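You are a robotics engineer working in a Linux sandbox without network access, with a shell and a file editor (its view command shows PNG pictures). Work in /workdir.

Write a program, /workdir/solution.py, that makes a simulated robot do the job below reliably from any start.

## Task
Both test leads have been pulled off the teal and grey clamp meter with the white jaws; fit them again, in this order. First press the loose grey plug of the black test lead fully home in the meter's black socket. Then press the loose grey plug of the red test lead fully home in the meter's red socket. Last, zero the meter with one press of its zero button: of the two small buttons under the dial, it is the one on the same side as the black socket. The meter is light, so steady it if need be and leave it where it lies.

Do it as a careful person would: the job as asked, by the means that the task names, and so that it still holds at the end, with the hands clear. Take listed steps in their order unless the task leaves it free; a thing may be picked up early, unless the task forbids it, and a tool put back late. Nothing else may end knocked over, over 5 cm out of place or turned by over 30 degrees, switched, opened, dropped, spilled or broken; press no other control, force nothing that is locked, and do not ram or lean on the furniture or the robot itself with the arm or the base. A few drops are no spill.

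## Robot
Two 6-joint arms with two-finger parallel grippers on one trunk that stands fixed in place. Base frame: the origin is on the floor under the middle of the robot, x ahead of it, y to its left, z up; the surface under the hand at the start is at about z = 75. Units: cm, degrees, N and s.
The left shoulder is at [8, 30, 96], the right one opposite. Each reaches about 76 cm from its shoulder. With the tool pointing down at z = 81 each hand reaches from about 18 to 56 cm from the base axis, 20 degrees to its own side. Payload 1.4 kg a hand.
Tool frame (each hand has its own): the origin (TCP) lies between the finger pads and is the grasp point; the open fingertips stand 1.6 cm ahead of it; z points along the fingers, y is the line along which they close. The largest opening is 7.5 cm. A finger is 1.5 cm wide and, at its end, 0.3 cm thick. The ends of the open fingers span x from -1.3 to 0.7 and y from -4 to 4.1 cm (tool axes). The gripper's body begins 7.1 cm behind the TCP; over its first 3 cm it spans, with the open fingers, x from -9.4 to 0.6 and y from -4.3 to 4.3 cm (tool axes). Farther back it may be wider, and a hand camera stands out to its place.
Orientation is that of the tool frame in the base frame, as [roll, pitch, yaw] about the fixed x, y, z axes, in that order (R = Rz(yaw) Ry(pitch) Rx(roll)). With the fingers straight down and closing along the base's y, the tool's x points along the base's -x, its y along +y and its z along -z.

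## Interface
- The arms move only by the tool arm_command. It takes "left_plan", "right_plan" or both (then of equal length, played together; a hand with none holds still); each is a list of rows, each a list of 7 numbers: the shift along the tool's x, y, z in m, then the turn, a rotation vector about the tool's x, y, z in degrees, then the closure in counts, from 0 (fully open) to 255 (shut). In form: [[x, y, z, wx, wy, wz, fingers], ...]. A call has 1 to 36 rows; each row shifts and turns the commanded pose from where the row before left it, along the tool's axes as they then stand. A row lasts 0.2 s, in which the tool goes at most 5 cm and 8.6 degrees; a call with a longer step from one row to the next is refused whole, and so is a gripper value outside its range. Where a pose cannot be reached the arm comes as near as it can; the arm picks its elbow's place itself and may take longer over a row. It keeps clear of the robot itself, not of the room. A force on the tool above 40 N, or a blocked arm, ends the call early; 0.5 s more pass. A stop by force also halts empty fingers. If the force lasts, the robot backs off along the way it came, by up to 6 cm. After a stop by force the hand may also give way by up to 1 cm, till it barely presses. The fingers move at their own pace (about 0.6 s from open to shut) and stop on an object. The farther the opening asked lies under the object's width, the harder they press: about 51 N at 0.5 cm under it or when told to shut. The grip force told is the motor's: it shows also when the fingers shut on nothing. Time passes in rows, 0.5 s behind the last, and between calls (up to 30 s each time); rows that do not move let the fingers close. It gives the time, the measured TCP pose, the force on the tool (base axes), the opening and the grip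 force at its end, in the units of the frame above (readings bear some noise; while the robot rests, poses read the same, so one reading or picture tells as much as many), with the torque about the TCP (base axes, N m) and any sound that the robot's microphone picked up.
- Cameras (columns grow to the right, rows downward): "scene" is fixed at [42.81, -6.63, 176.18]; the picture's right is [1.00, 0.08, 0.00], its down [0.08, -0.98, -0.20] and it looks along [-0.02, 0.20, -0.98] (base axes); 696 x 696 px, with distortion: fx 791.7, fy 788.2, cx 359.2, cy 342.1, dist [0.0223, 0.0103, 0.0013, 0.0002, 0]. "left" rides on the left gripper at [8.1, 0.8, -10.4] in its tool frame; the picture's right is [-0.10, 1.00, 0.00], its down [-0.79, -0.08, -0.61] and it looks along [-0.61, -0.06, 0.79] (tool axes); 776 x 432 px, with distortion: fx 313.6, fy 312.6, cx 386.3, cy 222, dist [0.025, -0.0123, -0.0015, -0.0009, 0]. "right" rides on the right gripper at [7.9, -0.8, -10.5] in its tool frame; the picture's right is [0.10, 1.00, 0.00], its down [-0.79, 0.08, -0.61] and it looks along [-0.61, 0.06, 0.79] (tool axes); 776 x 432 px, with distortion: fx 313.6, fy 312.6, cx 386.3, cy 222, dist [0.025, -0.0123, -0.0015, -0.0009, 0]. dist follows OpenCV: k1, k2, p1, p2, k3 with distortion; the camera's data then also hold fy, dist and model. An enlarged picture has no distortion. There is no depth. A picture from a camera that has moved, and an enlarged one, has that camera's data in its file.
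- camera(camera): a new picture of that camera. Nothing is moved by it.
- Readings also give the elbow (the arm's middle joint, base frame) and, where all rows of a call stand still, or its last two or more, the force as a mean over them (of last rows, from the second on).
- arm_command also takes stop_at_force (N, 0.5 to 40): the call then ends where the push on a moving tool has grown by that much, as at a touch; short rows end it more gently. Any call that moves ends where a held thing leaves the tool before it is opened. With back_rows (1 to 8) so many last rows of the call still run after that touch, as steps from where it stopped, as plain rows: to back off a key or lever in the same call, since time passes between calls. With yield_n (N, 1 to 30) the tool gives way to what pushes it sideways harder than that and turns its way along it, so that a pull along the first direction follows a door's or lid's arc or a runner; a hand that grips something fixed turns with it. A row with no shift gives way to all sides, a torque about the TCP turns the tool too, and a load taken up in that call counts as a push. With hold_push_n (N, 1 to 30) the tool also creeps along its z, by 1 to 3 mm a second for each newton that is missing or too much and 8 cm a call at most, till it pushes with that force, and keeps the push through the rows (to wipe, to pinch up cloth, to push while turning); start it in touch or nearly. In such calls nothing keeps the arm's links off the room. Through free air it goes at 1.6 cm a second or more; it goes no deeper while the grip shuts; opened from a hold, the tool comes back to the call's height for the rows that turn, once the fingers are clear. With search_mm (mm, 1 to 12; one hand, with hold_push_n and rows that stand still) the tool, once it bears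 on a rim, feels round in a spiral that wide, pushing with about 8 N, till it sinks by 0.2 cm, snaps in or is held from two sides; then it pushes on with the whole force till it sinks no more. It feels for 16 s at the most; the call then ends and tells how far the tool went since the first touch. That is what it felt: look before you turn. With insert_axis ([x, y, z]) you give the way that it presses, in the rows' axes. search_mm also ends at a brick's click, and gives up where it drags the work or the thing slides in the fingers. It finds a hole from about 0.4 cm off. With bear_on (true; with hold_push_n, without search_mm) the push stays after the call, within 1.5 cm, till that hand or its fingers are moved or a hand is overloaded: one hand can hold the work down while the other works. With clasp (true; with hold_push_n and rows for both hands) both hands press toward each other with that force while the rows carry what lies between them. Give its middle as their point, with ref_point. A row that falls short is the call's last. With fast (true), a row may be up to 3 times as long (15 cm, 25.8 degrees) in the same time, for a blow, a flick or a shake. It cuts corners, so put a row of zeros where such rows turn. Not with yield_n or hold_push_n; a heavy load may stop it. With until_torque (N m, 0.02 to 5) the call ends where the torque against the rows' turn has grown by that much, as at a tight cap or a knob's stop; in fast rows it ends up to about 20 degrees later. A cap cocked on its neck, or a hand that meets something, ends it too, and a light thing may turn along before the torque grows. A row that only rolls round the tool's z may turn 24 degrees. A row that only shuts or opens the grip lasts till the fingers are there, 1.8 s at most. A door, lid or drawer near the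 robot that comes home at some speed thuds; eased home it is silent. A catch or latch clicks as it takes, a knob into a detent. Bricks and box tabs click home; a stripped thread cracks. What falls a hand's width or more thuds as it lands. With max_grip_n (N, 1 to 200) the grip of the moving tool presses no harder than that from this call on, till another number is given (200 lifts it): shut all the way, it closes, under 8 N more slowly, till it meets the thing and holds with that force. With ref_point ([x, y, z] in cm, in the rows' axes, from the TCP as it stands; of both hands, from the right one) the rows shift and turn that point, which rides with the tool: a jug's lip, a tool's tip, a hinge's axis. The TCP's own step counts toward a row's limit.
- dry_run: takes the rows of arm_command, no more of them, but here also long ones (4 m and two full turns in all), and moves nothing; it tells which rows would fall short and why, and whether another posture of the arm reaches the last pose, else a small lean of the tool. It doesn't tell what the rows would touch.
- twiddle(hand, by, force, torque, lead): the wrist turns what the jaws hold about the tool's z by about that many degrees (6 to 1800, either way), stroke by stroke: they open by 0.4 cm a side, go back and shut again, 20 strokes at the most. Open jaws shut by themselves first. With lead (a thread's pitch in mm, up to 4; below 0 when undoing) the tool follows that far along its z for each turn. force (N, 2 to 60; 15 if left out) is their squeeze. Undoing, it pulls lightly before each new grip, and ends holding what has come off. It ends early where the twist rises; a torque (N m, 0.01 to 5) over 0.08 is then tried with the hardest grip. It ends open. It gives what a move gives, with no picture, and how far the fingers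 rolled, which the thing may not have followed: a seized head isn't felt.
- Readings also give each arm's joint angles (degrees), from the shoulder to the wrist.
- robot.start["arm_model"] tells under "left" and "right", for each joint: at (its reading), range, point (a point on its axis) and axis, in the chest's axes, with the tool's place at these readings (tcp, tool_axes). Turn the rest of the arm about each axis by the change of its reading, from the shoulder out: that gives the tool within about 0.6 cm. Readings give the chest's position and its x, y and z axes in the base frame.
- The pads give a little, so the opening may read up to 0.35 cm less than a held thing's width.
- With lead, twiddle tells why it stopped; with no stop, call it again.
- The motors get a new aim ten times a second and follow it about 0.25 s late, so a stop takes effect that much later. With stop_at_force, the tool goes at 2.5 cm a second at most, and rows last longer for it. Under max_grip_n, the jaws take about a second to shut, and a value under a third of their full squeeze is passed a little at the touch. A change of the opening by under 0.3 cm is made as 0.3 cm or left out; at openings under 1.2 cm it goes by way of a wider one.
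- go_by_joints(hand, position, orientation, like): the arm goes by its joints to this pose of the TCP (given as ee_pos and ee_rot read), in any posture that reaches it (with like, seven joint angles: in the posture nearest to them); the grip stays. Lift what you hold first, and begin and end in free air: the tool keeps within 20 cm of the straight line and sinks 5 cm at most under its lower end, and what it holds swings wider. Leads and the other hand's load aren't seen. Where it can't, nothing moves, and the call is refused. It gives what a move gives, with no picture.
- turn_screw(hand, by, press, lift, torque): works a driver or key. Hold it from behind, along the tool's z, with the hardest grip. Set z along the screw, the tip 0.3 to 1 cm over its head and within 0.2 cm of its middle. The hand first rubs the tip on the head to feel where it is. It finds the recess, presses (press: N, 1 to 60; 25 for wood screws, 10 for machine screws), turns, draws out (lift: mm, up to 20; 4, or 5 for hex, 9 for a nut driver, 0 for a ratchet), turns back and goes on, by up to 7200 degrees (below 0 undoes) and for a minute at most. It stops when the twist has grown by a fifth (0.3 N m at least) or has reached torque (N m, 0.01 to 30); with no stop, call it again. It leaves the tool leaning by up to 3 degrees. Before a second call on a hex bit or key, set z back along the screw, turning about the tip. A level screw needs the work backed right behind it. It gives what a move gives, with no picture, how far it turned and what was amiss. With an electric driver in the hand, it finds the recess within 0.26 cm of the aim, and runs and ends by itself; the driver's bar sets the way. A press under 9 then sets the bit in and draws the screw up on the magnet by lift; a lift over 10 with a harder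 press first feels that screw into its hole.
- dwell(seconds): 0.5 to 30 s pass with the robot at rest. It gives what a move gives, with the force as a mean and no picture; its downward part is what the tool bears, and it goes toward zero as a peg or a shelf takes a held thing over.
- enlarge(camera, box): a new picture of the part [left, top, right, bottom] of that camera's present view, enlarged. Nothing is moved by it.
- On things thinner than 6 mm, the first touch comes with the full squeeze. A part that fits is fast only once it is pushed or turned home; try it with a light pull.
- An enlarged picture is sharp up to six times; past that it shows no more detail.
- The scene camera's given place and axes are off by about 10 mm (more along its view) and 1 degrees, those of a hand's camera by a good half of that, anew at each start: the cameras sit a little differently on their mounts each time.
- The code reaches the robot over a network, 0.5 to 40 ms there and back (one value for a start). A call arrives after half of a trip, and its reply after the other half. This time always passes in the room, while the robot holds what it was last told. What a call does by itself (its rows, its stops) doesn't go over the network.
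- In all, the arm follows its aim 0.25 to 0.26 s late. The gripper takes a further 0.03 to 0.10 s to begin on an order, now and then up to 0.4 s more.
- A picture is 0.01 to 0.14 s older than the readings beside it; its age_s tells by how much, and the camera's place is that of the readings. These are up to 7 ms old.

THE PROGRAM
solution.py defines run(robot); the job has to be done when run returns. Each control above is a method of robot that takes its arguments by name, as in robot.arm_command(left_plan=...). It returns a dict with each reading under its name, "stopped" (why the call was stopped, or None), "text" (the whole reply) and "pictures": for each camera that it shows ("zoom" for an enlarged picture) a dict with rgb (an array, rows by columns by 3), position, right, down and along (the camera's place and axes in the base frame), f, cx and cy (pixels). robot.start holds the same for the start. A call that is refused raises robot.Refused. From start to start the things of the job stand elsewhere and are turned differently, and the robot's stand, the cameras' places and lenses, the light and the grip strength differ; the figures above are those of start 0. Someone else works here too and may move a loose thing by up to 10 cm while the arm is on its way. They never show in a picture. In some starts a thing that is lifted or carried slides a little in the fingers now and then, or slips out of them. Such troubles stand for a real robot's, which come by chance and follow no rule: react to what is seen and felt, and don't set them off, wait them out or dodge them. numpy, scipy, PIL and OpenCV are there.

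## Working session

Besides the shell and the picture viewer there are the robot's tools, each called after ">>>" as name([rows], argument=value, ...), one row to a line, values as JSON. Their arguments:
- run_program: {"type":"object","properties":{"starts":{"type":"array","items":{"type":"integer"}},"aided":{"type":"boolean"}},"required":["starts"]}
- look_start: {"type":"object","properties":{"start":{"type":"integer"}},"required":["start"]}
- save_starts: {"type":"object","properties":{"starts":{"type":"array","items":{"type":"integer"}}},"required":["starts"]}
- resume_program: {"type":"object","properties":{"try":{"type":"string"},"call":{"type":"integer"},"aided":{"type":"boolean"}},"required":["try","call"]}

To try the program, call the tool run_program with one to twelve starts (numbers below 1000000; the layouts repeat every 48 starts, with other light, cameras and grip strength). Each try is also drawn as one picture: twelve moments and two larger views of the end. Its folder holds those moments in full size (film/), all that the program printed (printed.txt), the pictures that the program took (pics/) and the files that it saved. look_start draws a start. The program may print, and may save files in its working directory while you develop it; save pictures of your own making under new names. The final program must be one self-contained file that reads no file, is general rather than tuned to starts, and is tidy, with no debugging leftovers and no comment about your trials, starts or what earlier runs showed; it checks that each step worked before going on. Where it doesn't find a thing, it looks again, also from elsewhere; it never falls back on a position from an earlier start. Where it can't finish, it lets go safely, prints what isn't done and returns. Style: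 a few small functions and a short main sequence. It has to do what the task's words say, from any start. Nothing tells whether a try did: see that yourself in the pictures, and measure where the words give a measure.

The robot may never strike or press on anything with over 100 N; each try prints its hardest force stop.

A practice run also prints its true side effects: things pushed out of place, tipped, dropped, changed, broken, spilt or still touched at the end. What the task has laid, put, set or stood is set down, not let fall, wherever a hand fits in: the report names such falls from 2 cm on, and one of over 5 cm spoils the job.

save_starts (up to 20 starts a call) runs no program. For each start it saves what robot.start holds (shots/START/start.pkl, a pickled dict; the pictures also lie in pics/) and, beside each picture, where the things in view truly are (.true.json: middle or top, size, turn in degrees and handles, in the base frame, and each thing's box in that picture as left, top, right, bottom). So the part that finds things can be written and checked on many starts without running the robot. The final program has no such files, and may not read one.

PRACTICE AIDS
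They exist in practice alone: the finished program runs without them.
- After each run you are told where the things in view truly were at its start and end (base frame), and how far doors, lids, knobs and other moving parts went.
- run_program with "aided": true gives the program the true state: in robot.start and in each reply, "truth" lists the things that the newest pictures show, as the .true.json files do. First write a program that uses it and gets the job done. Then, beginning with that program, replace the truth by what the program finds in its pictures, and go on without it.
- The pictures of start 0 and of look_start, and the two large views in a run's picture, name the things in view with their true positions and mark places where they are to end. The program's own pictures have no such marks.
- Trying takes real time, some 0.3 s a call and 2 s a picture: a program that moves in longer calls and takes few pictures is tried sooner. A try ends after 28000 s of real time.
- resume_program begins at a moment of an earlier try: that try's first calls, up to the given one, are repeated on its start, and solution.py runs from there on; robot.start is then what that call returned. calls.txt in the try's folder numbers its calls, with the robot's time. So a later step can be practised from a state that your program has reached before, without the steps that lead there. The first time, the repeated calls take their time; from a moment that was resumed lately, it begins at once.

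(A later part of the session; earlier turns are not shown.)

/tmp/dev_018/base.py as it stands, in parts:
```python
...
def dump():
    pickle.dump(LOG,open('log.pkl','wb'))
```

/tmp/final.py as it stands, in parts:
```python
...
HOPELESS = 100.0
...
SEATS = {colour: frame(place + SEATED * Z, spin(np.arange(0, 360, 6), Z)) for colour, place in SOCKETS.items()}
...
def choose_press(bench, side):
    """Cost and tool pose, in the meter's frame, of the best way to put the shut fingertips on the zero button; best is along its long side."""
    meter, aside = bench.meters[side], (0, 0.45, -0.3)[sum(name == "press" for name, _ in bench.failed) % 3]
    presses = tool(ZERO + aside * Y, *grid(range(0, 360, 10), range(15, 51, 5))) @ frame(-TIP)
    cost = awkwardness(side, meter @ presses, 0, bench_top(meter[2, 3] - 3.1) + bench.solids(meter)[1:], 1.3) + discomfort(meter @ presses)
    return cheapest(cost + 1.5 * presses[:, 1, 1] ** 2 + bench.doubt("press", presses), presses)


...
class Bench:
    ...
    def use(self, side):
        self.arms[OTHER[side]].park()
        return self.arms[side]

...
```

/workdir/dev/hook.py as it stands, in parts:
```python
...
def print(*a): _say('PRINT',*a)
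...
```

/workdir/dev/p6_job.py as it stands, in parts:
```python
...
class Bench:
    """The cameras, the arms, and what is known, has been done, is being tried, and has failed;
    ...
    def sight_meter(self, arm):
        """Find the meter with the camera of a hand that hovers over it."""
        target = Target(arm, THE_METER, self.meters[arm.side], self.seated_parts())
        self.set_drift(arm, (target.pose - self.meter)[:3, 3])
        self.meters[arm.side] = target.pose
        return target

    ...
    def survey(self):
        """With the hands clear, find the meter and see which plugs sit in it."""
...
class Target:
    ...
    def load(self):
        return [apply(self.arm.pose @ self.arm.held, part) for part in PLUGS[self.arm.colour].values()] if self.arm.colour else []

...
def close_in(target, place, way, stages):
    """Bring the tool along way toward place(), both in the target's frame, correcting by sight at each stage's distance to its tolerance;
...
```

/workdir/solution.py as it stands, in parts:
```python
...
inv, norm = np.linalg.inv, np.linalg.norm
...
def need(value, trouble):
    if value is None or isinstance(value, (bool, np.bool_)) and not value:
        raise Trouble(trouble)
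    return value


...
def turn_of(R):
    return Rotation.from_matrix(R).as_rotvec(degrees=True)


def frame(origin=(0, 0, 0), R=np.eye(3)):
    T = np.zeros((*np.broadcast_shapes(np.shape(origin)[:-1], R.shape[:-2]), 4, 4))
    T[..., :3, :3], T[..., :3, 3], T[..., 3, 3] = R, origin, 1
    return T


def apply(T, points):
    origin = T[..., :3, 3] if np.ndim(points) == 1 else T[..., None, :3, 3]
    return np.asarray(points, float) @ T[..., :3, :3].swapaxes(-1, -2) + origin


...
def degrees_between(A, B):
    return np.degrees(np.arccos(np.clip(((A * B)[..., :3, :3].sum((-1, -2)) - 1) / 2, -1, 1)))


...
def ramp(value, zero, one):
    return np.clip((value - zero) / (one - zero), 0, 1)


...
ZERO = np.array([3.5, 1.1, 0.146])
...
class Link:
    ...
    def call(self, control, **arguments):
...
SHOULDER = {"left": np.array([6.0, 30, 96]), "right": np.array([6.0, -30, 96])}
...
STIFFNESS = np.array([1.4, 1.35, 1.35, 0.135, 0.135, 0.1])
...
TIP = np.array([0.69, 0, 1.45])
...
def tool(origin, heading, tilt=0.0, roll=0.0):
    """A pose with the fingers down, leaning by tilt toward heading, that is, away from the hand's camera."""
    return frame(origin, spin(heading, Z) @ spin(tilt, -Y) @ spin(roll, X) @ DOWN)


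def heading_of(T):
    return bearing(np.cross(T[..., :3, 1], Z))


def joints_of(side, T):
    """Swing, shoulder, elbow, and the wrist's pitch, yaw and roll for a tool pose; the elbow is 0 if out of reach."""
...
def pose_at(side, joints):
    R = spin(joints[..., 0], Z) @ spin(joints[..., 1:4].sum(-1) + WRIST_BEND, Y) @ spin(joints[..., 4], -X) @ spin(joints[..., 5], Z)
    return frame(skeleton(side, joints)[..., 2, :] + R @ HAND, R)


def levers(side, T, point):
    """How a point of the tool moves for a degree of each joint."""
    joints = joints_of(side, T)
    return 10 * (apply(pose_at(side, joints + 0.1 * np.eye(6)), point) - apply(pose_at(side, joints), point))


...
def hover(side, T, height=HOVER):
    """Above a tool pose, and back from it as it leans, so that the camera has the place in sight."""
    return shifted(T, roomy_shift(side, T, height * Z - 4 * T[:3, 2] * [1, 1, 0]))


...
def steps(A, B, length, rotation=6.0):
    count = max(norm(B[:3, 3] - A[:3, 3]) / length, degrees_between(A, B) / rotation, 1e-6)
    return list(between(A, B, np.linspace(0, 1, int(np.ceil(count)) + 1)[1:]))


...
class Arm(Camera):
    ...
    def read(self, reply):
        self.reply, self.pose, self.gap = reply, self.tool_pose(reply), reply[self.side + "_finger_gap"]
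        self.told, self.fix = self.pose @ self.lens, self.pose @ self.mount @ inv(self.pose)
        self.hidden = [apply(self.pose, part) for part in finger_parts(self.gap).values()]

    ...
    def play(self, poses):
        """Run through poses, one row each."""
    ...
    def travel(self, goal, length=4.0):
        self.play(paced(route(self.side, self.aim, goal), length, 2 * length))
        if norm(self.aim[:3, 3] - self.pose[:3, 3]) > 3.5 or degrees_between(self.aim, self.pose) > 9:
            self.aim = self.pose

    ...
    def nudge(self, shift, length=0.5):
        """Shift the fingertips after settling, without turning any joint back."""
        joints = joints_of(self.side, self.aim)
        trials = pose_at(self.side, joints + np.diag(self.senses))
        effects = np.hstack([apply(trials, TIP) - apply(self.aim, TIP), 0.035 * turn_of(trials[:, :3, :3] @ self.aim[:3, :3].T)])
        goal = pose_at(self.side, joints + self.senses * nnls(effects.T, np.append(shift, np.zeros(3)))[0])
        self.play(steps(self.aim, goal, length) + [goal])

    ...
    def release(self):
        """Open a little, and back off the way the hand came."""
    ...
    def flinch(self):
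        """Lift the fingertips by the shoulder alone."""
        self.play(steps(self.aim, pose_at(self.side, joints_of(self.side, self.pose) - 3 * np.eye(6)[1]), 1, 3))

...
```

View /workdir/viz/a.png

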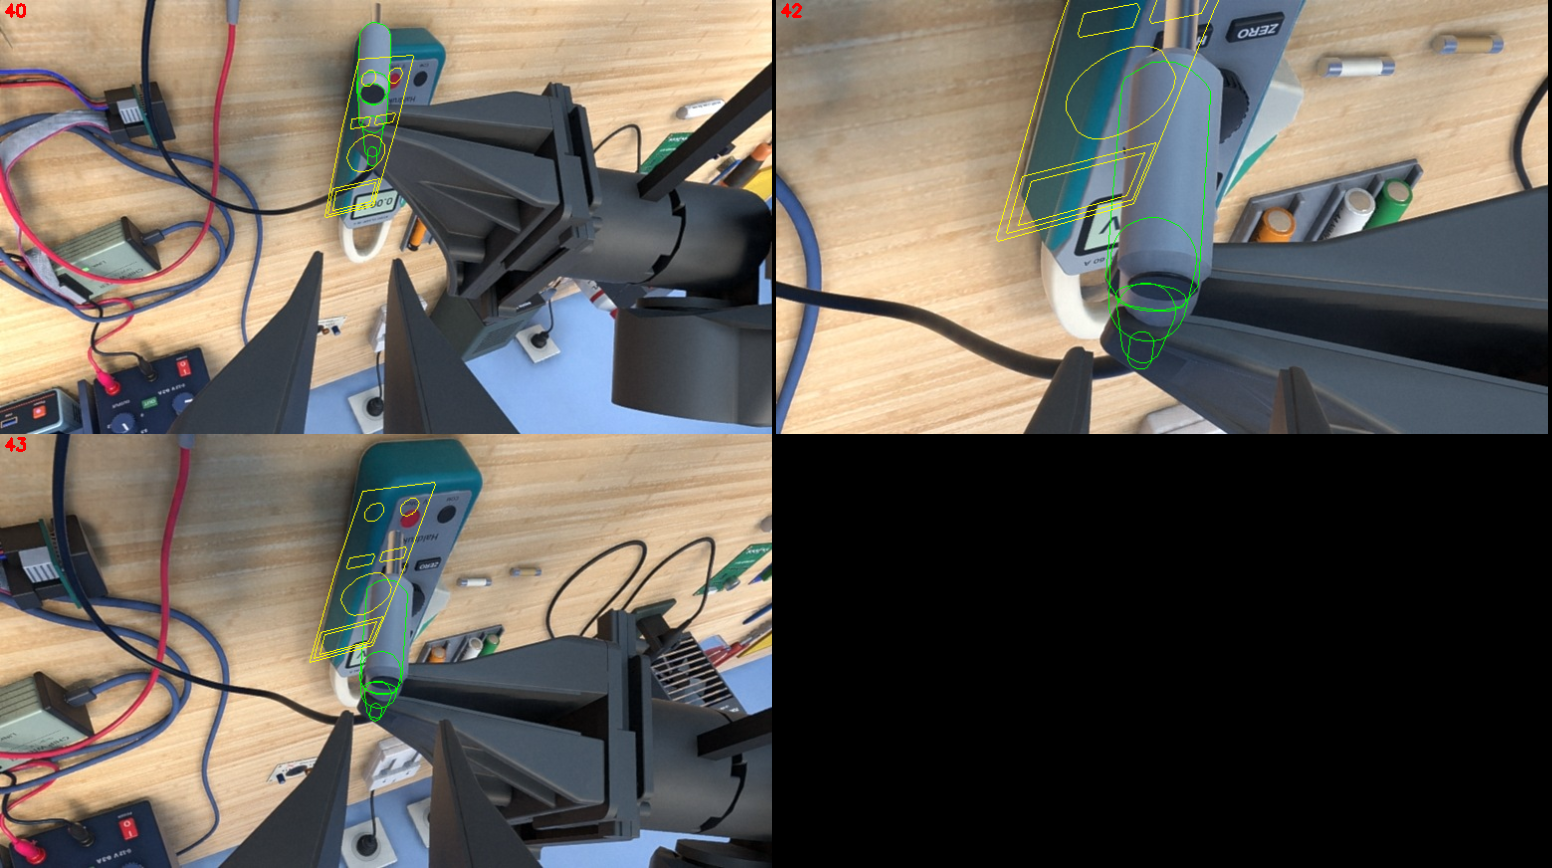

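```bash
cd /workdir; cat > dev/e8.py <<'E'


def _tip(arm): return apply(arm.pose,TIP)
def _clicks(arm): return arm.link.sounds.count('click')
def _goal(arm,shift):
    joints = joints_of(arm.side, arm.aim)
    trials = pose_at(arm.side, joints + np.diag(arm.senses))
    effects = np.hstack([apply(trials, TIP) - apply(arm.aim, TIP), 0.035 * turn_of(trials[:, :3, :3] @ arm.aim[:3, :3].T)])
    return pose_at(arm.side, joints + arm.senses * nnls(effects.T, np.append(shift, np.zeros(3)))[0])
def _step(arm,spot,d):
    miss=spot-_tip(arm); return miss+(d-miss@arm.way)*arm.way
def _near(arm,spot,h):
    for _ in range(8):
        ahead=(spot-_tip(arm))@arm.way
        if ahead<h or _clicks(arm): return
        arm.nudge(_step(arm,spot,min(0.3,ahead-h+0.12)))
def _up(arm,T): return steps(T,pose_at(arm.side, joints_of(arm.side, arm.pose) - 3 * np.eye(6)[1]),3,8)
def sA(arm,spot):
    for _ in range(18):
        if _clicks(arm): break
        arm.nudge(_step(arm,spot,0.2))
    return _
def sB(arm,spot):
    _near(arm,spot,0.5)
    for _ in range(4):
        if _clicks(arm): break
        arm.nudge(_step(arm,spot,0.9),0.5)
    return _
def sC(arm,spot):
    _near(arm,spot,0.5)
    if not _clicks(arm):
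        g=_goal(arm,_step(arm,spot,1.5)); arm.play(steps(arm.aim,g,0.8)+[g]+_up(arm,g))
    return 0
def sD(arm,spot):
    _near(arm,spot,0.3)
    for _ in range(3):
        if _clicks(arm): break
        aim=joints_of(arm.side,_goal(arm,_step(arm,spot,0.25)))
        g=pose_at(arm.side,aim-3*levers(arm.side,arm.pose,TIP)[:,2]/np.radians(100)/STIFFNESS)
        arm.play([pose_at(arm.side,aim)]+steps(pose_at(arm.side,aim),g,0.6,2)+[g])
    return _
def run(robot):
    bench=Bench(robot); bench.survey(); out=[]
    bench.seated={'black':SEATS['black'][25],'red':SEATS['red'][35]}; bench.seated_parts=lambda:[]
    rng=np.random.default_rng(int(bench.meter[0,3]*100)); tried=[]
    bench.doubt=lambda what,poses:sum(8*ramp(degrees_between(poses,T),60,0) for T in tried)
    for k in range(3):
        try:
            arm=bench.use(min(SHOULDER,key=lambda side:choose_press(bench,side)[0])); arm.opening=0
            cost,press=choose_press(bench,arm.side); tried.append(press); need(cost<HOPELESS,'reach')
            arm.travel(hover(arm.side,bench.meters[arm.side]@press)); meter=bench.sight_meter(arm)
            line=f"{arm.side[0]} h{heading_of(press):.0f} t{np.degrees(np.arcsin(-press[2,0])):.0f}:"
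            for j,s in enumerate(list(rng.permutation([sA,sB,sC,sD]))+list(rng.permutation([sA,sB,sC,sD]))):
                if j%4==0: spot=close_in(meter,lambda:press,-Z,[(3.5,0.5),(1.0,0.12)][j>0:])
                else:
                    f=meter.follow; meter.follow=lambda:None
                    try: spot=close_in(meter,lambda:press,-Z,[(1.0,0.12)])
                    finally: meter.follow=f
                arm.link.sounds=''; n=s(arm,spot); c=_clicks(arm); d=(inv(meter.pose)[:3,:3]@(_tip(arm)-spot))
                if s is not sC: arm.flinch()
                line+=f" {s.__name__[1]}{c}"+(f"+{_clicks(arm)-c}" if _clicks(arm)>c else '')
                out.append(dict(k=k,side=arm.side,press=press,s=s.__name__,c=c,total=_clicks(arm),n=n,d=d))
            arm.release()
        except Trouble as t:
            line=f'trouble {t}'; arm.release()
        out.append(line)
    import pickle; pickle.dump(out,open('out.pkl','wb'))
E
cat dev/p[1-6]_*.py dev/e8.py > solution.py; python3 -c "exec(open('solution.py').read())"
```

```text
(no output)
```

>>> run_program(starts=[0,2,3,9,21,25,30,34])

```text
start 0: the program ran to its end; ended at 321 s after 223 calls; force stops 0; side effects: none; picture: runs/024_start0/film.png
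truly, at the start (base frame, cm): black meter plug middle [39.6, 15.1, 76.4], turned 6.0 degrees; clamp meter middle [64.2, -0.9, 76.9], turned -93.0 degrees; red meter plug middle [40.0, 8.5, 75.6], turned 89.0 degrees; meter zero button middle [57.8, 0.6, 78.6], slid to -0.0 (shut 0.0, open 0.1); needle post six middle [39.5, -35.5, 78.7], turned to 0.0 degrees (shut 0.0, open 25.0); needle post seven middle [38.1, -35.4, 78.7], turned to 0.0 degrees (shut 0.0, open 25.0); probe needle four middle [42.2, -35.4, 78.9], slid to 0.0 (shut 0.0, open 1.2); needle point three middle [44.6, -33.0, 78.8], turned to 0.2 degrees (shut 0.0, open -6.0); needle post five middle [40.9, -35.5, 78.7], turned to 0.0 degrees (shut 0.0, open 25.0); circuit board middle [43.6, -26.6, 78.6], turned 177.0 degrees; needle post four middle [42.4, -35.7, 78.7], turned to 0.0 degrees (shut 0.0, open 25.0); probe station middle [42.8, -30.5, 76.4], turned 176.0 degrees; board holder middle [43.6, -26.6, 77.9], turned 177.0 degrees; needle point two middle [45.9, -33.2, 78.8], turned to 0.2 degrees (shut 0.0, open -6.0); needle post three middle [43.9, -35.8, 78.7], turned to 0.0 degrees (shut 0.0, open 25.0); needle point one middle [46.9, -33.2, 78.8], turned to 0.2 degrees (shut 0.0, open -6.0)
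truly, at the end (base frame, cm): black meter plug middle [39.6, 15.1, 76.4], turned 6.0 degrees; clamp meter middle [64.1, -0.9, 76.9], turned -94.0 degrees; red meter plug middle [40.0, 8.5, 75.6], turned 89.0 degrees; meter zero button middle [57.8, 0.7, 78.6], slid to -0.0 (shut 0.0, open 0.1); meter hold button middle [57.6, -1.5, 78.6], slid to -0.0 (shut 0.0, open 0.1); meter dial middle [60.7, -0.6, 78.9], turned to 35.0 degrees (shut 0.0, open 105.0); clamp jaw trigger middle [67.4, 2.2, 76.8], turned to -0.0 degrees (shut 0.0, open 18.0); usb stick middle [63.9, 10.9, 75.4], turned -110.0 degrees; debug adapter middle [51.6, -11.3, 76.4], turned -180.0 degrees; small usb plug middle [62.1, -12.7, 76.0], turned -73.0 degrees; cartridge fuse middle [59.5, 15.0, 75.3], turned -11.0 degrees; ribbon cable middle [51.4, -13.7, 76.4], turned to -0.1 degrees (shut 0.0, open 80.0); probe needle seven middle [36.8, -39.1, 78.9], slid to 0.0 (shut 0.0, open 1.2); ribbon cable middle [51.4, -15.4, 76.6], turned to -0.0 degrees (shut 0.0, open 80.0); probe needle six middle [38.3, -39.5, 79.0], slid to 0.0 (shut 0.0, open 1.2); probe needle five middle [39.2, -39.4, 78.9], slid to 0.0 (shut 0.0, open 1.2)
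truly, parts that move: meter zero button slides from 0 (shut) to 1 (open) mm: -0 at the start, -0 to 1 on the way, -0 at the end; needle post six turns from 0 (shut) to 25 (open) degrees: 0 at the start, 0 to 0 on the way, 0 at the end; needle post seven turns from 0 (shut) to 25 (open) degrees: 0 at the start, 0 to 0 on the way, 0 at the end; probe needle four slides from 0 (shut) to 12 (open) mm: 0 at the start, 0 to 0 on the way, 0 at the end; needle point three turns from 0 (shut) to -6 (open) degrees: 0.2 at the start, 0.2 to 0.2 on the way, 0.2 at the end; needle post five turns from 0 (shut) to 25 (open) degrees: 0 at the start, 0 to 0 on the way, 0 at the end; needle post four turns from 0 (shut) to 25 (open) degrees: 0 at the start, 0 to 0 on the way, 0 at the end; needle point two turns from 0 (shut) to -6 (open) degrees: 0.2 at the start, 0.2 to 0.2 on the way, 0.2 at the end

start 2: the program ran to its end; ended at 357 s after 242 calls; force stops 0; side effects: none; picture: runs/024_start2/film.png
truly, at the start (base frame, cm): black meter plug middle [39.1, -2.8, 76.0], turned 10.0 degrees; clamp meter middle [55.7, -4.1, 76.7], turned -120.0 degrees; red meter plug middle [29.9, -10.5, 75.8], turned -127.0 degrees; meter zero button middle [50.7, 0.1, 78.4], slid to -0.0 (shut 0.0, open 0.1); circuit board middle [38.6, -31.6, 78.6], turned 177.0 degrees; board holder middle [38.6, -31.6, 77.9], turned 177.0 degrees; red hook-up wire middle [41.8, -23.6, 78.3]; needle point three middle [39.6, -38.0, 78.8], turned to 0.2 degrees (shut 0.0, open -6.0); needle point two middle [40.9, -38.2, 78.8], turned to 0.2 degrees (shut 0.0, open -6.0); black hook-up wire middle [42.0, -23.6, 78.0]; needle point one middle [41.9, -38.2, 78.8], turned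 to 0.2 degrees (shut 0.0, open -6.0); blue hook-up wire middle [41.3, -23.4, 78.1]; probe station middle [37.8, -35.5, 76.4], turned 176.0 degrees; orange hook-up wire middle [42.5, -23.8, 77.7]; teal hook-up wire middle [42.8, -23.9, 77.4]; channel one scope probe middle [47.8, -36.4, 78.6], turned 176.0 degrees
truly, at the end (base frame, cm): black meter plug middle [39.2, -2.7, 76.0], turned 9.0 degrees; clamp meter middle [56.0, -4.1, 76.7], turned -120.0 degrees; red meter plug middle [29.9, -10.5, 75.8], turned -127.0 degrees; meter zero button middle [51.0, 0.1, 78.4], slid to -0.0 (shut 0.0, open 0.1); meter hold button middle [49.9, -1.8, 78.4], slid to -0.0 (shut 0.0, open 0.1); meter dial middle [53.1, -2.4, 78.7], turned to 35.0 degrees (shut 0.0, open 105.0); clamp jaw trigger middle [60.2, -2.9, 76.6], turned to -0.0 degrees (shut 0.0, open 18.0); usb stick middle [58.9, 5.9, 75.4], turned -110.0 degrees; cartridge fuse middle [54.5, 10.0, 75.3], turned -11.0 degrees; cartridge fuse middle [54.5, 15.0, 75.3], turned -11.0 degrees; rechargeable battery middle [65.0, 9.5, 76.0], turned 90.0 degrees; small usb plug middle [57.1, -17.7, 76.0], turned -73.0 degrees; battery tray middle [65.0, 12.5, 75.4], turned -180.0 degrees; rechargeable battery middle [65.0, 13.5, 76.0], turned 90.0 degrees; rechargeable battery middle [65.0, 15.5, 76.0], turned 90.0 degrees; debug programmer middle [58.5, -22.2, 76.3], turned -73.0 degrees
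truly, parts that move: meter zero button slides from 0 (shut) to 1 (open) mm: -0 at the start, -0 to 1 on the way, -0 at the end; needle point three turns from 0 (shut) to -6 (open) degrees: 0.2 at the start, 0.2 to 0.2 on the way, 0.2 at the end; needle point two turns from 0 (shut) to -6 (open) degrees: 0.2 at the start, 0.2 to 0.2 on the way, 0.2 at the end; needle point one turns from 0 (shut) to -6 (open) degrees: 0.2 at the start, 0.2 to 0.2 on the way, 0.2 at the end; ribbon cable turns from 0 (shut) to 80 (open) degrees: -0 at the start, -0 to -0 on the way, -0 at the end; ribbon cable turns from 0 (shut) to 80 (open) degrees: -0.1 at the start, -0.1 to -0.1 on the way, -0.1 at the end; ribbon cable turns from 0 (shut) to 80 (open) degrees: 0.2 at the start, 0.2 to 0.2 on the way, 0.2 at the end; probe needle seven slides from 0 (shut) to 12 (open) mm: 0 at the start, 0 to 0 on the way, 0 at the end

start 3: the program ran to its end; ended at 271 s after 181 calls; force stops 0; side effects: none; picture: runs/024_start3/film.png
truly, at the start (base frame, cm): black meter plug middle [34.3, 19.6, 75.9], turned -141.0 degrees; clamp meter middle [61.1, -5.0, 76.7], turned -102.0 degrees; red meter plug middle [35.2, -4.0, 75.6], turned 13.0 degrees; meter zero button middle [55.0, -2.6, 78.4], slid to -0.0 (shut 0.0, open 0.1); circuit board middle [38.6, -31.6, 78.6], turned 177.0 degrees; board holder middle [38.6, -31.6, 77.9], turned 177.0 degrees; red hook-up wire middle [41.8, -23.6, 78.3]; blue hook-up wire middle [41.3, -23.4, 78.1]; black hook-up wire middle [42.0, -23.6, 78.0]; orange hook-up wire middle [42.5, -23.8, 77.7]; needle point three middle [39.6, -38.0, 78.8], turned to 0.2 degrees (shut 0.0, open -6.0); needle point two middle [40.9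, -38.2, 78.8], turned to 0.2 degrees (shut 0.0, open -6.0); teal hook-up wire middle [42.8, -23.9, 77.4]; probe station middle [37.8, -35.5, 76.4], turned 176.0 degrees; needle point one middle [41.9, -38.2, 78.8], turned to 0.2 degrees (shut 0.0, open -6.0); channel one scope probe middle [47.8, -36.4, 78.6], turned 176.0 degrees
truly, at the end (base frame, cm): black meter plug middle [34.3, 19.6, 75.9], turned -141.0 degrees; clamp meter middle [61.3, -5.1, 76.7], turned -104.0 degrees; red meter plug middle [35.2, -4.0, 75.6], turned 14.0 degrees; meter zero button middle [55.3, -2.5, 78.4], slid to -0.0 (shut 0.0, open 0.1); meter dial middle [58.0, -4.3, 78.7], turned to 35.0 degrees (shut 0.0, open 105.0); meter hold button middle [54.8, -4.6, 78.4], slid to -0.0 (shut 0.0, open 0.1); clamp jaw trigger middle [65.0, -2.7, 76.6], turned to -0.0 degrees (shut 0.0, open 18.0); usb stick middle [58.9, 5.9, 75.4], turned -110.0 degrees; probe needle seven middle [31.8, -44.1, 78.9], slid to 0.0 (shut 0.0, open 1.2); probe needle six middle [33.3, -44.5, 79.0], slid to 0.0 (shut 0.0, open 1.2); probe needle five middle [34.2, -44.4, 78.9], slid to 0.0 (shut 0.0, open 1.2); needle post seven middle [33.1, -40.4, 78.7], turned to 0.0 degrees (shut 0.0, open 25.0); cartridge fuse middle [54.5, 10.0, 75.3], turned -11.0 degrees; needle post six middle [34.5, -40.5, 78.7], turned to 0.0 degrees (shut 0.0, open 25.0); needle post five middle [35.9, -40.5, 78.7], turned to 0.0 degrees (shut 0.0, open 25.0); small usb plug middle [57.1, -17.7, 76.0], turned -73.0 degrees
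truly, parts that move: meter zero button slides from 0 (shut) to 1 (open) mm: -0 at the start, -0 to 1 on the way, -0 at the end; needle point three turns from 0 (shut) to -6 (open) degrees: 0.2 at the start, 0.2 to 0.2 on the way, 0.2 at the end; needle point two turns from 0 (shut) to -6 (open) degrees: 0.2 at the start, 0.2 to 0.2 on the way, 0.2 at the end; needle point one turns from 0 (shut) to -6 (open) degrees: 0.2 at the start, 0.2 to 0.2 on the way, 0.2 at the end; ribbon cable turns from 0 (shut) to 80 (open) degrees: -0 at the start, -0 to -0 on the way, -0 at the end; ribbon cable turns from 0 (shut) to 80 (open) degrees: -0.1 at the start, -0.1 to -0.1 on the way, -0.1 at the end; ribbon cable turns from 0 (shut) to 80 (open) degrees: 0.2 at the start, 0.2 to 0.2 on the way, 0.2 at the end; probe needle six slides from 0 (shut) to 12 (open) mm: 0 at the start, 0 to 0 on the way, 0 at the end

start 9: the program ran to its end; ended at 283 s after 187 calls; force stops 0; side effects: none; picture: runs/024_start9/film.png
truly, at the start (base frame, cm): black meter plug middle [49.1, -2.0, 76.3], turned 113.0 degrees; clamp meter middle [71.3, -4.8, 76.5], turned -77.0 degrees; red meter plug middle [37.8, -8.7, 75.7], turned -126.0 degrees; meter zero button middle [64.8, -5.2, 78.1], slid to -0.0 (shut 0.0, open 0.1); circuit board middle [48.6, -31.6, 78.6], turned 177.0 degrees; board holder middle [48.6, -31.6, 77.9], turned 177.0 degrees; needle post seven middle [43.1, -40.4, 78.7], turned to 0.0 degrees (shut 0.0, open 25.0); needle post six middle [44.5, -40.5, 78.7], turned to 0.0 degrees (shut 0.0, open 25.0); probe station middle [47.8, -35.5, 76.4], turned 176.0 degrees; red test probe middle [43.1, -23.0, 75.6], turned -87.0 degrees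; needle post five middle [45.9, -40.5, 78.7], turned to 0.0 degrees (shut 0.0, open 25.0); probe needle four middle [47.2, -40.4, 78.9], slid to 0.0 (shut 0.0, open 1.2); needle point three middle [49.6, -38.0, 78.8], turned to 0.2 degrees (shut 0.0, open -6.0); needle post four middle [47.4, -40.7, 78.7], turned to 0.0 degrees (shut 0.0, open 25.0); black test probe middle [46.0, -21.7, 75.6], turned -85.0 degrees; needle point two middle [50.9, -38.2, 78.8], turned to 0.2 degrees (shut 0.0, open -6.0)
truly, at the end (base frame, cm): black meter plug middle [49.1, -2.0, 76.3], turned 113.0 degrees; clamp meter middle [71.3, -4.8, 76.5], turned -77.0 degrees; meter zero button middle [64.7, -5.2, 78.1], slid to -0.0 (shut 0.0, open 0.1); meter dial middle [67.9, -5.6, 78.5], turned to 35.0 degrees (shut 0.0, open 105.0); meter hold button middle [65.2, -7.3, 78.1], slid to -0.0 (shut 0.0, open 0.1); clamp jaw trigger middle [73.5, -1.0, 76.5], turned to -0.0 degrees (shut 0.0, open 18.0); usb stick middle [68.9, 5.9, 75.4], turned -110.0 degrees; small usb plug middle [67.1, -17.7, 76.0], turned -73.0 degrees; debug adapter middle [56.6, -16.3, 76.4], turned -180.0 degrees; cartridge fuse middle [64.5, 10.0, 75.3], turned -11.0 degrees; ribbon cable middle [56.4, -18.7, 76.4], turned to -0.1 degrees (shut 0.0, open 80.0); rechargeable battery middle [75.0, 9.5, 76.0], turned 90.0 degrees; debug programmer middle [68.5, -22.2, 76.3], turned -73.0 degrees; ribbon cable middle [56.4, -20.4, 76.6], turned to -0.0 degrees (shut 0.0, open 80.0); ribbon cable plug middle [69.1, -24.1, 77.9], turned -73.0 degrees; ribbon cable middle [67.1, -24.7, 78.1], turned to -1.5 degrees (shut 0.0, open 80.0)
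truly, parts that move: meter zero button slides from 0 (shut) to 1 (open) mm: -0 at the start, -0 to 1 on the way, -0 at the end; needle post seven turns from 0 (shut) to 25 (open) degrees: 0 at the start, 0 to 0 on the way, 0 at the end; needle post six turns from 0 (shut) to 25 (open) degrees: 0 at the start, 0 to 0 on the way, 0 at the end; needle post five turns from 0 (shut) to 25 (open) degrees: 0 at the start, 0 to 0 on the way, 0 at the end; probe needle four slides from 0 (shut) to 12 (open) mm: 0 at the start, 0 to 0 on the way, 0 at the end; needle point three turns from 0 (shut) to -6 (open) degrees: 0.2 at the start, 0.2 to 0.2 on the way, 0.2 at the end; needle post four turns from 0 (shut) to 25 (open) degrees: 0 at the start, 0 to 0 on the way, 0 at the end; needle point two turns from 0 (shut) to -6 (open) degrees: 0.2 at the start, 0.2 to 0.2 on the way, 0.2 at the end

start 21: the program ran to its end; ended at 287 s after 223 calls; force stops 0; side effects: none; picture: runs/024_start21/film.png
truly, at the start (base frame, cm): black meter plug middle [44.4, 7.2, 75.9], turned 46.0 degrees; clamp meter middle [53.4, 18.5, 76.5], turned -1.0 degrees; red meter plug middle [45.7, -12.7, 75.6], turned -20.0 degrees; meter zero button middle [52.2, 12.1, 78.1], slid to -0.0 (shut 0.0, open 0.1); circuit board middle [43.6, -31.6, 78.6], turned 177.0 degrees; board holder middle [43.6, -31.6, 77.9], turned 177.0 degrees; probe station middle [42.8, -35.5, 76.4], turned 176.0 degrees; needle point three middle [44.6, -38.0, 78.8], turned to 0.2 degrees (shut 0.0, open -6.0); red hook-up wire middle [46.8, -23.6, 78.3]; blue hook-up wire middle [46.3, -23.4, 78.1]; needle point two middle [45.9, -38.2, 78.8], turned to 0.2 degrees (shut 0.0,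 open -6.0); needle post seven middle [38.1, -40.4, 78.7], turned to 0.0 degrees (shut 0.0, open 25.0); black hook-up wire middle [47.0, -23.6, 78.0]; needle post six middle [39.5, -40.5, 78.7], turned to 0.0 degrees (shut 0.0, open 25.0); probe needle four middle [42.2, -40.4, 78.9], slid to 0.0 (shut 0.0, open 1.2); needle post five middle [40.9, -40.5, 78.7], turned to 0.0 degrees (shut 0.0, open 25.0)
truly, at the end (base frame, cm): black meter plug middle [44.4, 7.2, 75.9], turned 46.0 degrees; clamp meter middle [53.4, 18.5, 76.5], turned -1.0 degrees; red meter plug middle [45.7, -12.7, 75.6], turned -20.0 degrees; meter zero button middle [52.2, 12.1, 78.1], slid to -0.0 (shut 0.0, open 0.1); meter dial middle [53.4, 15.0, 78.5], turned to 35.0 degrees (shut 0.0, open 105.0); meter hold button middle [54.4, 12.0, 78.1], slid to -0.0 (shut 0.0, open 0.1); cartridge fuse middle [59.5, 10.0, 75.3], turned -11.0 degrees; clamp jaw trigger middle [50.2, 21.6, 76.5], turned to -0.0 degrees (shut 0.0, open 18.0); usb stick middle [63.9, 5.9, 75.4], turned -110.0 degrees; probe needle seven middle [36.8, -44.1, 78.9], slid to 0.0 (shut 0.0, open 1.2); probe needle six middle [38.3, -44.5, 79.0], slid to 0.0 (shut 0.0, open 1.2); red meter lead middle [55.9, -4.5, 75.3]; probe needle five middle [39.2, -44.4, 78.9], slid to 0.0 (shut 0.0, open 1.2); rechargeable battery middle [70.0, 13.5, 76.0], turned 90.0 degrees; needle post seven middle [38.1, -40.4, 78.7], turned to 0.0 degrees (shut 0.0, open 25.0); rechargeable battery middle [70.0, 9.5, 76.0], turned 90.0 degrees
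truly, parts that move: meter zero button slides from 0 (shut) to 1 (open) mm: -0 at the start, -0 to 1 on the way, -0 at the end; needle point three turns from 0 (shut) to -6 (open) degrees: 0.2 at the start, 0.2 to 0.2 on the way, 0.2 at the end; needle point two turns from 0 (shut) to -6 (open) degrees: 0.2 at the start, 0.2 to 0.2 on the way, 0.2 at the end; needle post seven turns from 0 (shut) to 25 (open) degrees: 0 at the start, 0 to 0 on the way, 0 at the end; needle post six turns from 0 (shut) to 25 (open) degrees: 0 at the start, 0 to 0 on the way, 0 at the end; probe needle four slides from 0 (shut) to 12 (open) mm: 0 at the start, 0 to 0 on the way, 0 at the end; needle post five turns from 0 (shut) to 25 (open) degrees: 0 at the start, 0 to 0 on the way, 0 at the end; ribbon cable turns from 0 (shut) to 80 (open) degrees: -0 at the start, -0 to -0 on the way, -0 at the end

start 25: the program ran to its end; ended at 317 s after 231 calls; force stops 0; side effects: none; picture: runs/024_start25/film.png
truly, at the start (base frame, cm): black meter plug middle [45.2, 1.8, 76.2], turned 26.0 degrees; clamp meter middle [54.6, -4.0, 76.5], turned -90.0 degrees; red meter plug middle [39.4, -14.9, 75.7], turned 23.0 degrees; meter zero button middle [48.2, -2.9, 78.1], slid to -0.0 (shut 0.0, open 0.1); red hook-up wire middle [41.8, -28.6, 78.2]; blue hook-up wire middle [41.4, -28.4, 77.9]; black hook-up wire middle [42.0, -28.7, 78.0]; orange hook-up wire middle [42.5, -28.8, 77.7]; teal hook-up wire middle [42.8, -28.9, 77.4]; circuit board middle [38.6, -36.6, 78.6], turned 177.0 degrees; board holder middle [38.6, -36.6, 77.9], turned 177.0 degrees; ribbon cable middle [47.2, -27.6, 77.0], turned to 0.2 degrees (shut 0.0, open 80.0); black test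 probe middle [36.0, -26.7, 75.6], turned -85.0 degrees; ribbon cable middle [46.4, -25.4, 76.6], turned to -0.0 degrees (shut 0.0, open 80.0); red test probe middle [33.1, -28.0, 75.6], turned -87.0 degrees; ribbon cable middle [49.7, -29.2, 77.1], turned to -0.1 degrees (shut 0.0, open 80.0)
truly, at the end (base frame, cm): black meter plug middle [45.2, 1.8, 76.2], turned 26.0 degrees; clamp meter middle [54.6, -4.0, 76.5], turned -90.0 degrees; red meter plug middle [39.4, -14.9, 75.7], turned 23.0 degrees; meter zero button middle [48.2, -2.9, 78.1], slid to -0.0 (shut 0.0, open 0.1); meter dial middle [51.2, -4.0, 78.5], turned to 35.0 degrees (shut 0.0, open 105.0); meter hold button middle [48.2, -5.1, 78.1], slid to -0.0 (shut 0.0, open 0.1); clamp jaw trigger middle [57.7, -0.8, 76.5], turned to -0.0 degrees (shut 0.0, open 18.0); cartridge fuse middle [54.6, 5.0, 75.3], turned -11.0 degrees; usb stick middle [58.9, 0.9, 75.4], turned -110.0 degrees; cartridge fuse middle [54.5, 10.0, 75.3], turned -11.0 degrees; rechargeable battery middle [65.0, 4.5, 76.0], turned 90.0 degrees; black meter lead middle [34.5, -10.2, 73.2]; debug adapter middle [46.6, -21.3, 76.4], turned -180.0 degrees; battery tray middle [65.0, 7.5, 75.4], turned -180.0 degrees; rechargeable battery middle [65.0, 8.5, 76.0], turned 90.0 degrees; rechargeable battery middle [65.0, 10.5, 76.0], turned 90.0 degrees
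truly, parts that move: meter zero button slides from 0 (shut) to 1 (open) mm: -0 at the start, -0 to 1 on the way, -0 at the end; ribbon cable turns from 0 (shut) to 80 (open) degrees: 0.2 at the start, 0.2 to 0.2 on the way, 0.2 at the end; ribbon cable turns from 0 (shut) to 80 (open) degrees: -0 at the start, -0 to -0 on the way, -0 at the end; ribbon cable turns from 0 (shut) to 80 (open) degrees: -0.1 at the start, -0.1 to -0.1 on the way, -0.1 at the end; ribbon cable turns from 0 (shut) to 80 (open) degrees: -0.1 at the start, -0.1 to -0.1 on the way, -0.1 at the end; probe needle seven slides from 0 (shut) to 12 (open) mm: 0 at the start, 0 to 0 on the way, 0 at the end; needle post seven turns from 0 (shut) to 25 (open) degrees: 0 at the start, 0 to 0 on the way, 0 at the end; probe needle six slides from 0 (shut) to 12 (open) mm: 0 at the start, 0 to 0 on the way, 0 at the end

start 30: the program ran to its end; ended at 298 s after 229 calls; force stops 0; side effects: none; picture: runs/024_start30/film.png
truly, at the start (base frame, cm): black meter plug middle [40.2, 5.8, 76.4], turned -174.0 degrees; clamp meter middle [48.6, 15.3, 76.5], turned 81.0 degrees; red meter plug middle [39.8, 0.2, 75.7], turned 18.0 degrees; meter zero button middle [54.8, 13.2, 78.1], slid to -0.0 (shut 0.0, open 0.1); needle post seven middle [43.1, -35.4, 78.7], turned to 0.0 degrees (shut 0.0, open 25.0); needle post six middle [44.5, -35.5, 78.7], turned to 0.0 degrees (shut 0.0, open 25.0); needle post five middle [45.9, -35.5, 78.7], turned to 0.0 degrees (shut 0.0, open 25.0); probe needle four middle [47.2, -35.4, 78.9], slid to 0.0 (shut 0.0, open 1.2); probe needle seven middle [41.8, -39.1, 78.9], slid to 0.0 (shut 0.0, open 1.2); needle post four middle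 [47.4, -35.7, 78.7], turned to 0.0 degrees (shut 0.0, open 25.0); probe needle six middle [43.3, -39.5, 79.0], slid to 0.0 (shut 0.0, open 1.2); probe station middle [47.8, -30.5, 76.4], turned 176.0 degrees; probe needle five middle [44.2, -39.4, 78.9], slid to 0.0 (shut 0.0, open 1.2); circuit board middle [48.6, -26.6, 78.6], turned 177.0 degrees; needle point three middle [49.6, -33.0, 78.8], turned to 0.2 degrees (shut 0.0, open -6.0); board holder middle [48.6, -26.6, 77.9], turned 177.0 degrees
truly, at the end (base frame, cm): black meter plug middle [40.2, 5.8, 76.4], turned -174.0 degrees; clamp meter middle [48.6, 15.3, 76.5], turned 81.0 degrees; red meter plug middle [39.8, 0.2, 75.7], turned 18.0 degrees; meter zero button middle [54.8, 13.2, 78.1], slid to -0.0 (shut 0.0, open 0.1); meter hold button middle [55.2, 15.3, 78.1], slid to -0.0 (shut 0.0, open 0.1); meter dial middle [52.0, 14.7, 78.5], turned to 35.0 degrees (shut 0.0, open 105.0); clamp jaw trigger middle [45.1, 12.6, 76.5], turned to -0.0 degrees (shut 0.0, open 18.0); cartridge fuse middle [64.5, 15.0, 75.3], turned -11.0 degrees; cartridge fuse middle [64.5, 20.0, 75.3], turned -11.0 degrees; usb stick middle [68.9, 10.9, 75.4], turned -110.0 degrees; rechargeable battery middle [75.0, 14.5, 76.0], turned 90.0 degrees; probe needle seven middle [41.8, -39.1, 78.9], slid to 0.0 (shut 0.0, open 1.2); rechargeable battery middle [75.0, 18.5, 76.0], turned 90.0 degrees; battery tray middle [75.0, 17.5, 75.4], turned -180.0 degrees; rechargeable battery middle [75.0, 20.5, 76.0], turned 90.0 degrees; probe needle six middle [43.3, -39.5, 79.0], slid to 0.0 (shut 0.0, open 1.2)
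truly, parts that move: meter zero button slides from 0 (shut) to 1 (open) mm: -0 at the start, -0 to 1 on the way, -0 at the end; needle post seven turns from 0 (shut) to 25 (open) degrees: 0 at the start, 0 to 0 on the way, 0 at the end; needle post six turns from 0 (shut) to 25 (open) degrees: 0 at the start, 0 to 0 on the way, 0 at the end; needle post five turns from 0 (shut) to 25 (open) degrees: 0 at the start, 0 to 0 on the way, 0 at the end; probe needle four slides from 0 (shut) to 12 (open) mm: 0 at the start, 0 to 0 on the way, 0 at the end; probe needle seven slides from 0 (shut) to 12 (open) mm: 0 at the start, 0 to 0 on the way, 0 at the end; needle post four turns from 0 (shut) to 25 (open) degrees: 0 at the start, 0 to 0 on the way, 0 at the end; probe needle six slides from 0 (shut) to 12 (open) mm: 0 at the start, 0 to 0 on the way, 0 at the end

start 34: the program ran to its end; ended at 282 s after 189 calls; force stops 0; side effects: none; picture: runs/024_start34/film.png
truly, at the start (base frame, cm): black meter plug middle [49.5, 6.5, 76.3], turned -157.0 degrees; clamp meter middle [71.9, -1.4, 76.8], turned -95.0 degrees; red meter plug middle [48.4, -6.5, 75.6], turned 171.0 degrees; meter zero button middle [65.5, 0.4, 78.3], slid to -0.0 (shut 0.0, open 0.1); needle post seven middle [43.1, -35.4, 78.7], turned to 0.0 degrees (shut 0.0, open 25.0); needle post six middle [44.5, -35.5, 78.7], turned to 0.0 degrees (shut 0.0, open 25.0); needle post five middle [45.9, -35.5, 78.7], turned to 0.0 degrees (shut 0.0, open 25.0); probe needle four middle [47.2, -35.4, 78.9], slid to 0.0 (shut 0.0, open 1.2); probe needle seven middle [41.8, -39.1, 78.9], slid to 0.0 (shut 0.0, open 1.2); needle post four middle [47.4, -35.7, 78.7],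 turned to 0.0 degrees (shut 0.0, open 25.0); probe needle six middle [43.3, -39.5, 79.0], slid to 0.0 (shut 0.0, open 1.2); probe station middle [47.8, -30.5, 76.4], turned 176.0 degrees; circuit board middle [48.6, -26.6, 78.6], turned 177.0 degrees; probe needle five middle [44.2, -39.4, 78.9], slid to 0.0 (shut 0.0, open 1.2); needle point three middle [49.6, -33.0, 78.8], turned to 0.2 degrees (shut 0.0, open -6.0); board holder middle [48.6, -26.6, 77.9], turned 177.0 degrees
truly, at the end (base frame, cm): black meter plug middle [49.5, 6.5, 76.3], turned -157.0 degrees; clamp meter middle [71.9, -1.3, 76.8], turned -95.0 degrees; red meter plug middle [48.4, -6.5, 75.6], turned 171.0 degrees; meter zero button middle [65.6, 0.5, 78.3], slid to -0.0 (shut 0.0, open 0.1); meter hold button middle [65.4, -1.7, 78.5], slid to -0.0 (shut 0.0, open 0.1); meter dial middle [68.5, -0.8, 78.7], turned to 32.8 degrees (shut 0.0, open 105.0); clamp jaw trigger middle [75.2, 1.6, 76.5], turned to -0.0 degrees (shut 0.0, open 18.0); small usb plug middle [67.1, -12.7, 76.0], turned -73.0 degrees; debug adapter middle [56.6, -11.3, 76.4], turned -180.0 degrees; ribbon cable middle [56.4, -13.7, 76.4], turned to -0.1 degrees (shut 0.0, open 80.0); ribbon cable middle [56.4, -15.4, 76.6], turned to -0.0 degrees (shut 0.0, open 80.0); cartridge fuse middle [64.5, 20.0, 75.3], turned -11.0 degrees; debug programmer middle [68.5, -17.2, 76.3], turned -73.0 degrees; battery tray middle [75.0, 17.5, 75.4], turned -180.0 degrees; rechargeable battery middle [75.0, 18.5, 76.0], turned 90.0 degrees; ribbon cable plug middle [69.1, -19.1, 77.9], turned -73.0 degrees
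truly, parts that move: meter zero button slides from 0 (shut) to 1 (open) mm: -0 at the start, -0 to 1 on the way, -0 at the end; needle post seven turns from 0 (shut) to 25 (open) degrees: 0 at the start, 0 to 0 on the way, 0 at the end; needle post six turns from 0 (shut) to 25 (open) degrees: 0 at the start, 0 to 0 on the way, 0 at the end; needle post five turns from 0 (shut) to 25 (open) degrees: 0 at the start, 0 to 0 on the way, 0 at the end; probe needle four slides from 0 (shut) to 12 (open) mm: 0 at the start, 0 to 0 on the way, 0 at the end; probe needle seven slides from 0 (shut) to 12 (open) mm: 0 at the start, 0 to 0 on the way, 0 at the end; needle post four turns from 0 (shut) to 25 (open) degrees: 0 at the start, 0 to 0 on the way, 0 at the end; probe needle six slides from 0 (shut) to 12 (open) mm: 0 at the start, 0 to 0 on the way, 0 at the end
```

```bash
cd /workdir; cat > dev/t40.py <<'E'
import pickle,glob,sys,collections,numpy as np
C=collections.defaultdict(collections.Counter)
for f in sorted(glob.glob(f'runs/{sys.argv[1]}_*/out.pkl')):
    for o in pickle.load(open(f,'rb')):
        if isinstance(o,str): print(f[9:-8],o)
        else: C[o['s']][o['total']]+=1
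for s in sorted(C): print(s,sorted(C[s].items()))
E
python3 dev/t40.py 024
```

```text
start0 r h60 t40: A1 C3 D1 B2 A1 B3+1 C3 D2
start0 l h-70 t40: D1+1 C4 A2 B4 C4 B3 A1 D1
start0 l h0 t35: B2+1 A1+1 D1 C3 B2 C2 D1 A1
start2 r h80 t30: C2 D2 A2 B2 A2 C3 D2 B2
start2 l h-60 t35: A1 D1 B2 C1 A2 D1+1 B2 C2
start2 r h130 t30: A1 D1 B2 C1 B2 C2 D1 A2
start21 l h-90 t15: B1 D1 C1 A1 C1 D1 A1 B1
start21 l h-150 t20: C1 A1 B1 D1 A1 C1 D2 B1
start21 l h160 t20: C1 B1 D1 A1+1 D1 C1 B1 A1
start25 r h80 t15: D1 C1 B1 A1 A1 C1 D1 B2
start25 l h-90 t25: A1 B1 D1 C1 A1 D1+1 B1 C1
start25 r h120 t15: B1 A1 C1 D1 A1 B1 D1 C1
start3 r h70 t30: A3 D2 B2+1 C3 C4 D2 B1+1 A1
start3 trouble the hand does not come to its place
start3 l h-10 t35: B2 C3 D2 A2+1 B3+1 A1+1 D1 C1
start30 l h100 t20: D1+1 B1 A2 C1 D1 A1 C1 B2
start30 l h-140 t20: A1 B1 D2 C1 D1 C1 A1 B1
start30 l h160 t20: C1 A1 B1 D1 A1 C1 B1 D1
start34 trouble the left arm has stopped in row 9 (left hand): the arm was blocked (hand on something outside); the commanded pose is now the measured one
start34 trouble the meter is not where it was
start34 trouble the meter is not where it was
start9 r h50 t50: B2+1 D1 C1 A1 D1 A1 C1 B1
start9 trouble something is in the hand's way
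start9 r h10 t40: C1 B3+1 D1+1 A2 A1 D1+2 C4 B2+1
sA [(0, 1), (1, 28), (2, 10), (3, 2)]
sB [(0, 2), (1, 18), (2, 12), (3, 5), (4, 4)]
sC [(1, 26), (2, 4), (3, 6), (4, 4)]
sD [(1, 25), (2, 15), (3, 1)]
```

```bash
cd /workdir; python3 - <<'E'
s=open('dev/e8.py').read(); open('dev/e8h.py','w').write(s[:s.index('def run(robot)')])
E
cat > dev/e9.py <<'E'
np.set_printoptions(precision=2,suppress=True,linewidth=200)
def _now(robot,arm):
    r=robot.enlarge(camera=arm.side,box=[320,150,450,222]); arm.link.sounds+=' '+str(r.get('heard') or '')
    return [(t.get('now'),t.get('middle')) for t in r.get('truth',[]) if 'zero' in t['name']]
def run(robot):
    bench=Bench(robot); bench.survey()
    arm=bench.use('left'); arm.opening=0
    press=tool(ZERO,-70 if bench.meter[0,3]<58 else -35,40)@frame(-TIP)
    arm.travel(hover(arm.side,bench.meters[arm.side]@press)); meter=bench.sight_meter(arm)
    spot=close_in(meter,lambda:press,-Z,[(3.5,0.5),(1.0,0.12)]); arm.link.sounds=''
    _near(arm,spot,0.5)
    def tell(tag):
        print(tag,inv(meter.pose)[:3,:3]@(_tip(arm)-spot),'lag',np.array(joints_of(arm.side,arm.aim)-joints_of(arm.side,arm.pose)),'F',np.array(arm.reply[arm.side+'_force']),'clicks',_clicks(arm),_now(robot,arm),_clicks(arm))
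    path=[]
    for k in range(22):
        path.append(arm.aim); arm.nudge(_step(arm,spot,0.1)); tell('dn')
    for k in range(3):
        arm.read(arm.link.call('dwell',seconds=2)); tell('dw')
    for T in path[::-2]+[pose_at(arm.side,joints_of(arm.side,path[0])-d*np.eye(6)[1]) for d in (0.5,1,1.5,2,3)]:
        arm.play([T,T]); tell('up')
E
cat dev/p[1-6]_*.py dev/e8h.py dev/e9.py > solution.py; python3 -c "exec(open('solution.py').read())"; python3 -c "
import json,glob
for t in json.load(open('shots/0/pics/000_scene.true.json')) if glob.glob('shots/0/pics/000_scene.true.json') else []:
    if 'zero' in str(t): print(t)
"; ls shots/0 shots/0/pics
```

```text
shots/0:
pics
start.pkl

shots/0/pics:
000_left.json
000_left.png
000_left.true.json
000_right.json
000_right.png
000_right.true.json
000_scene.json
000_scene.png
000_scene.true.json
```

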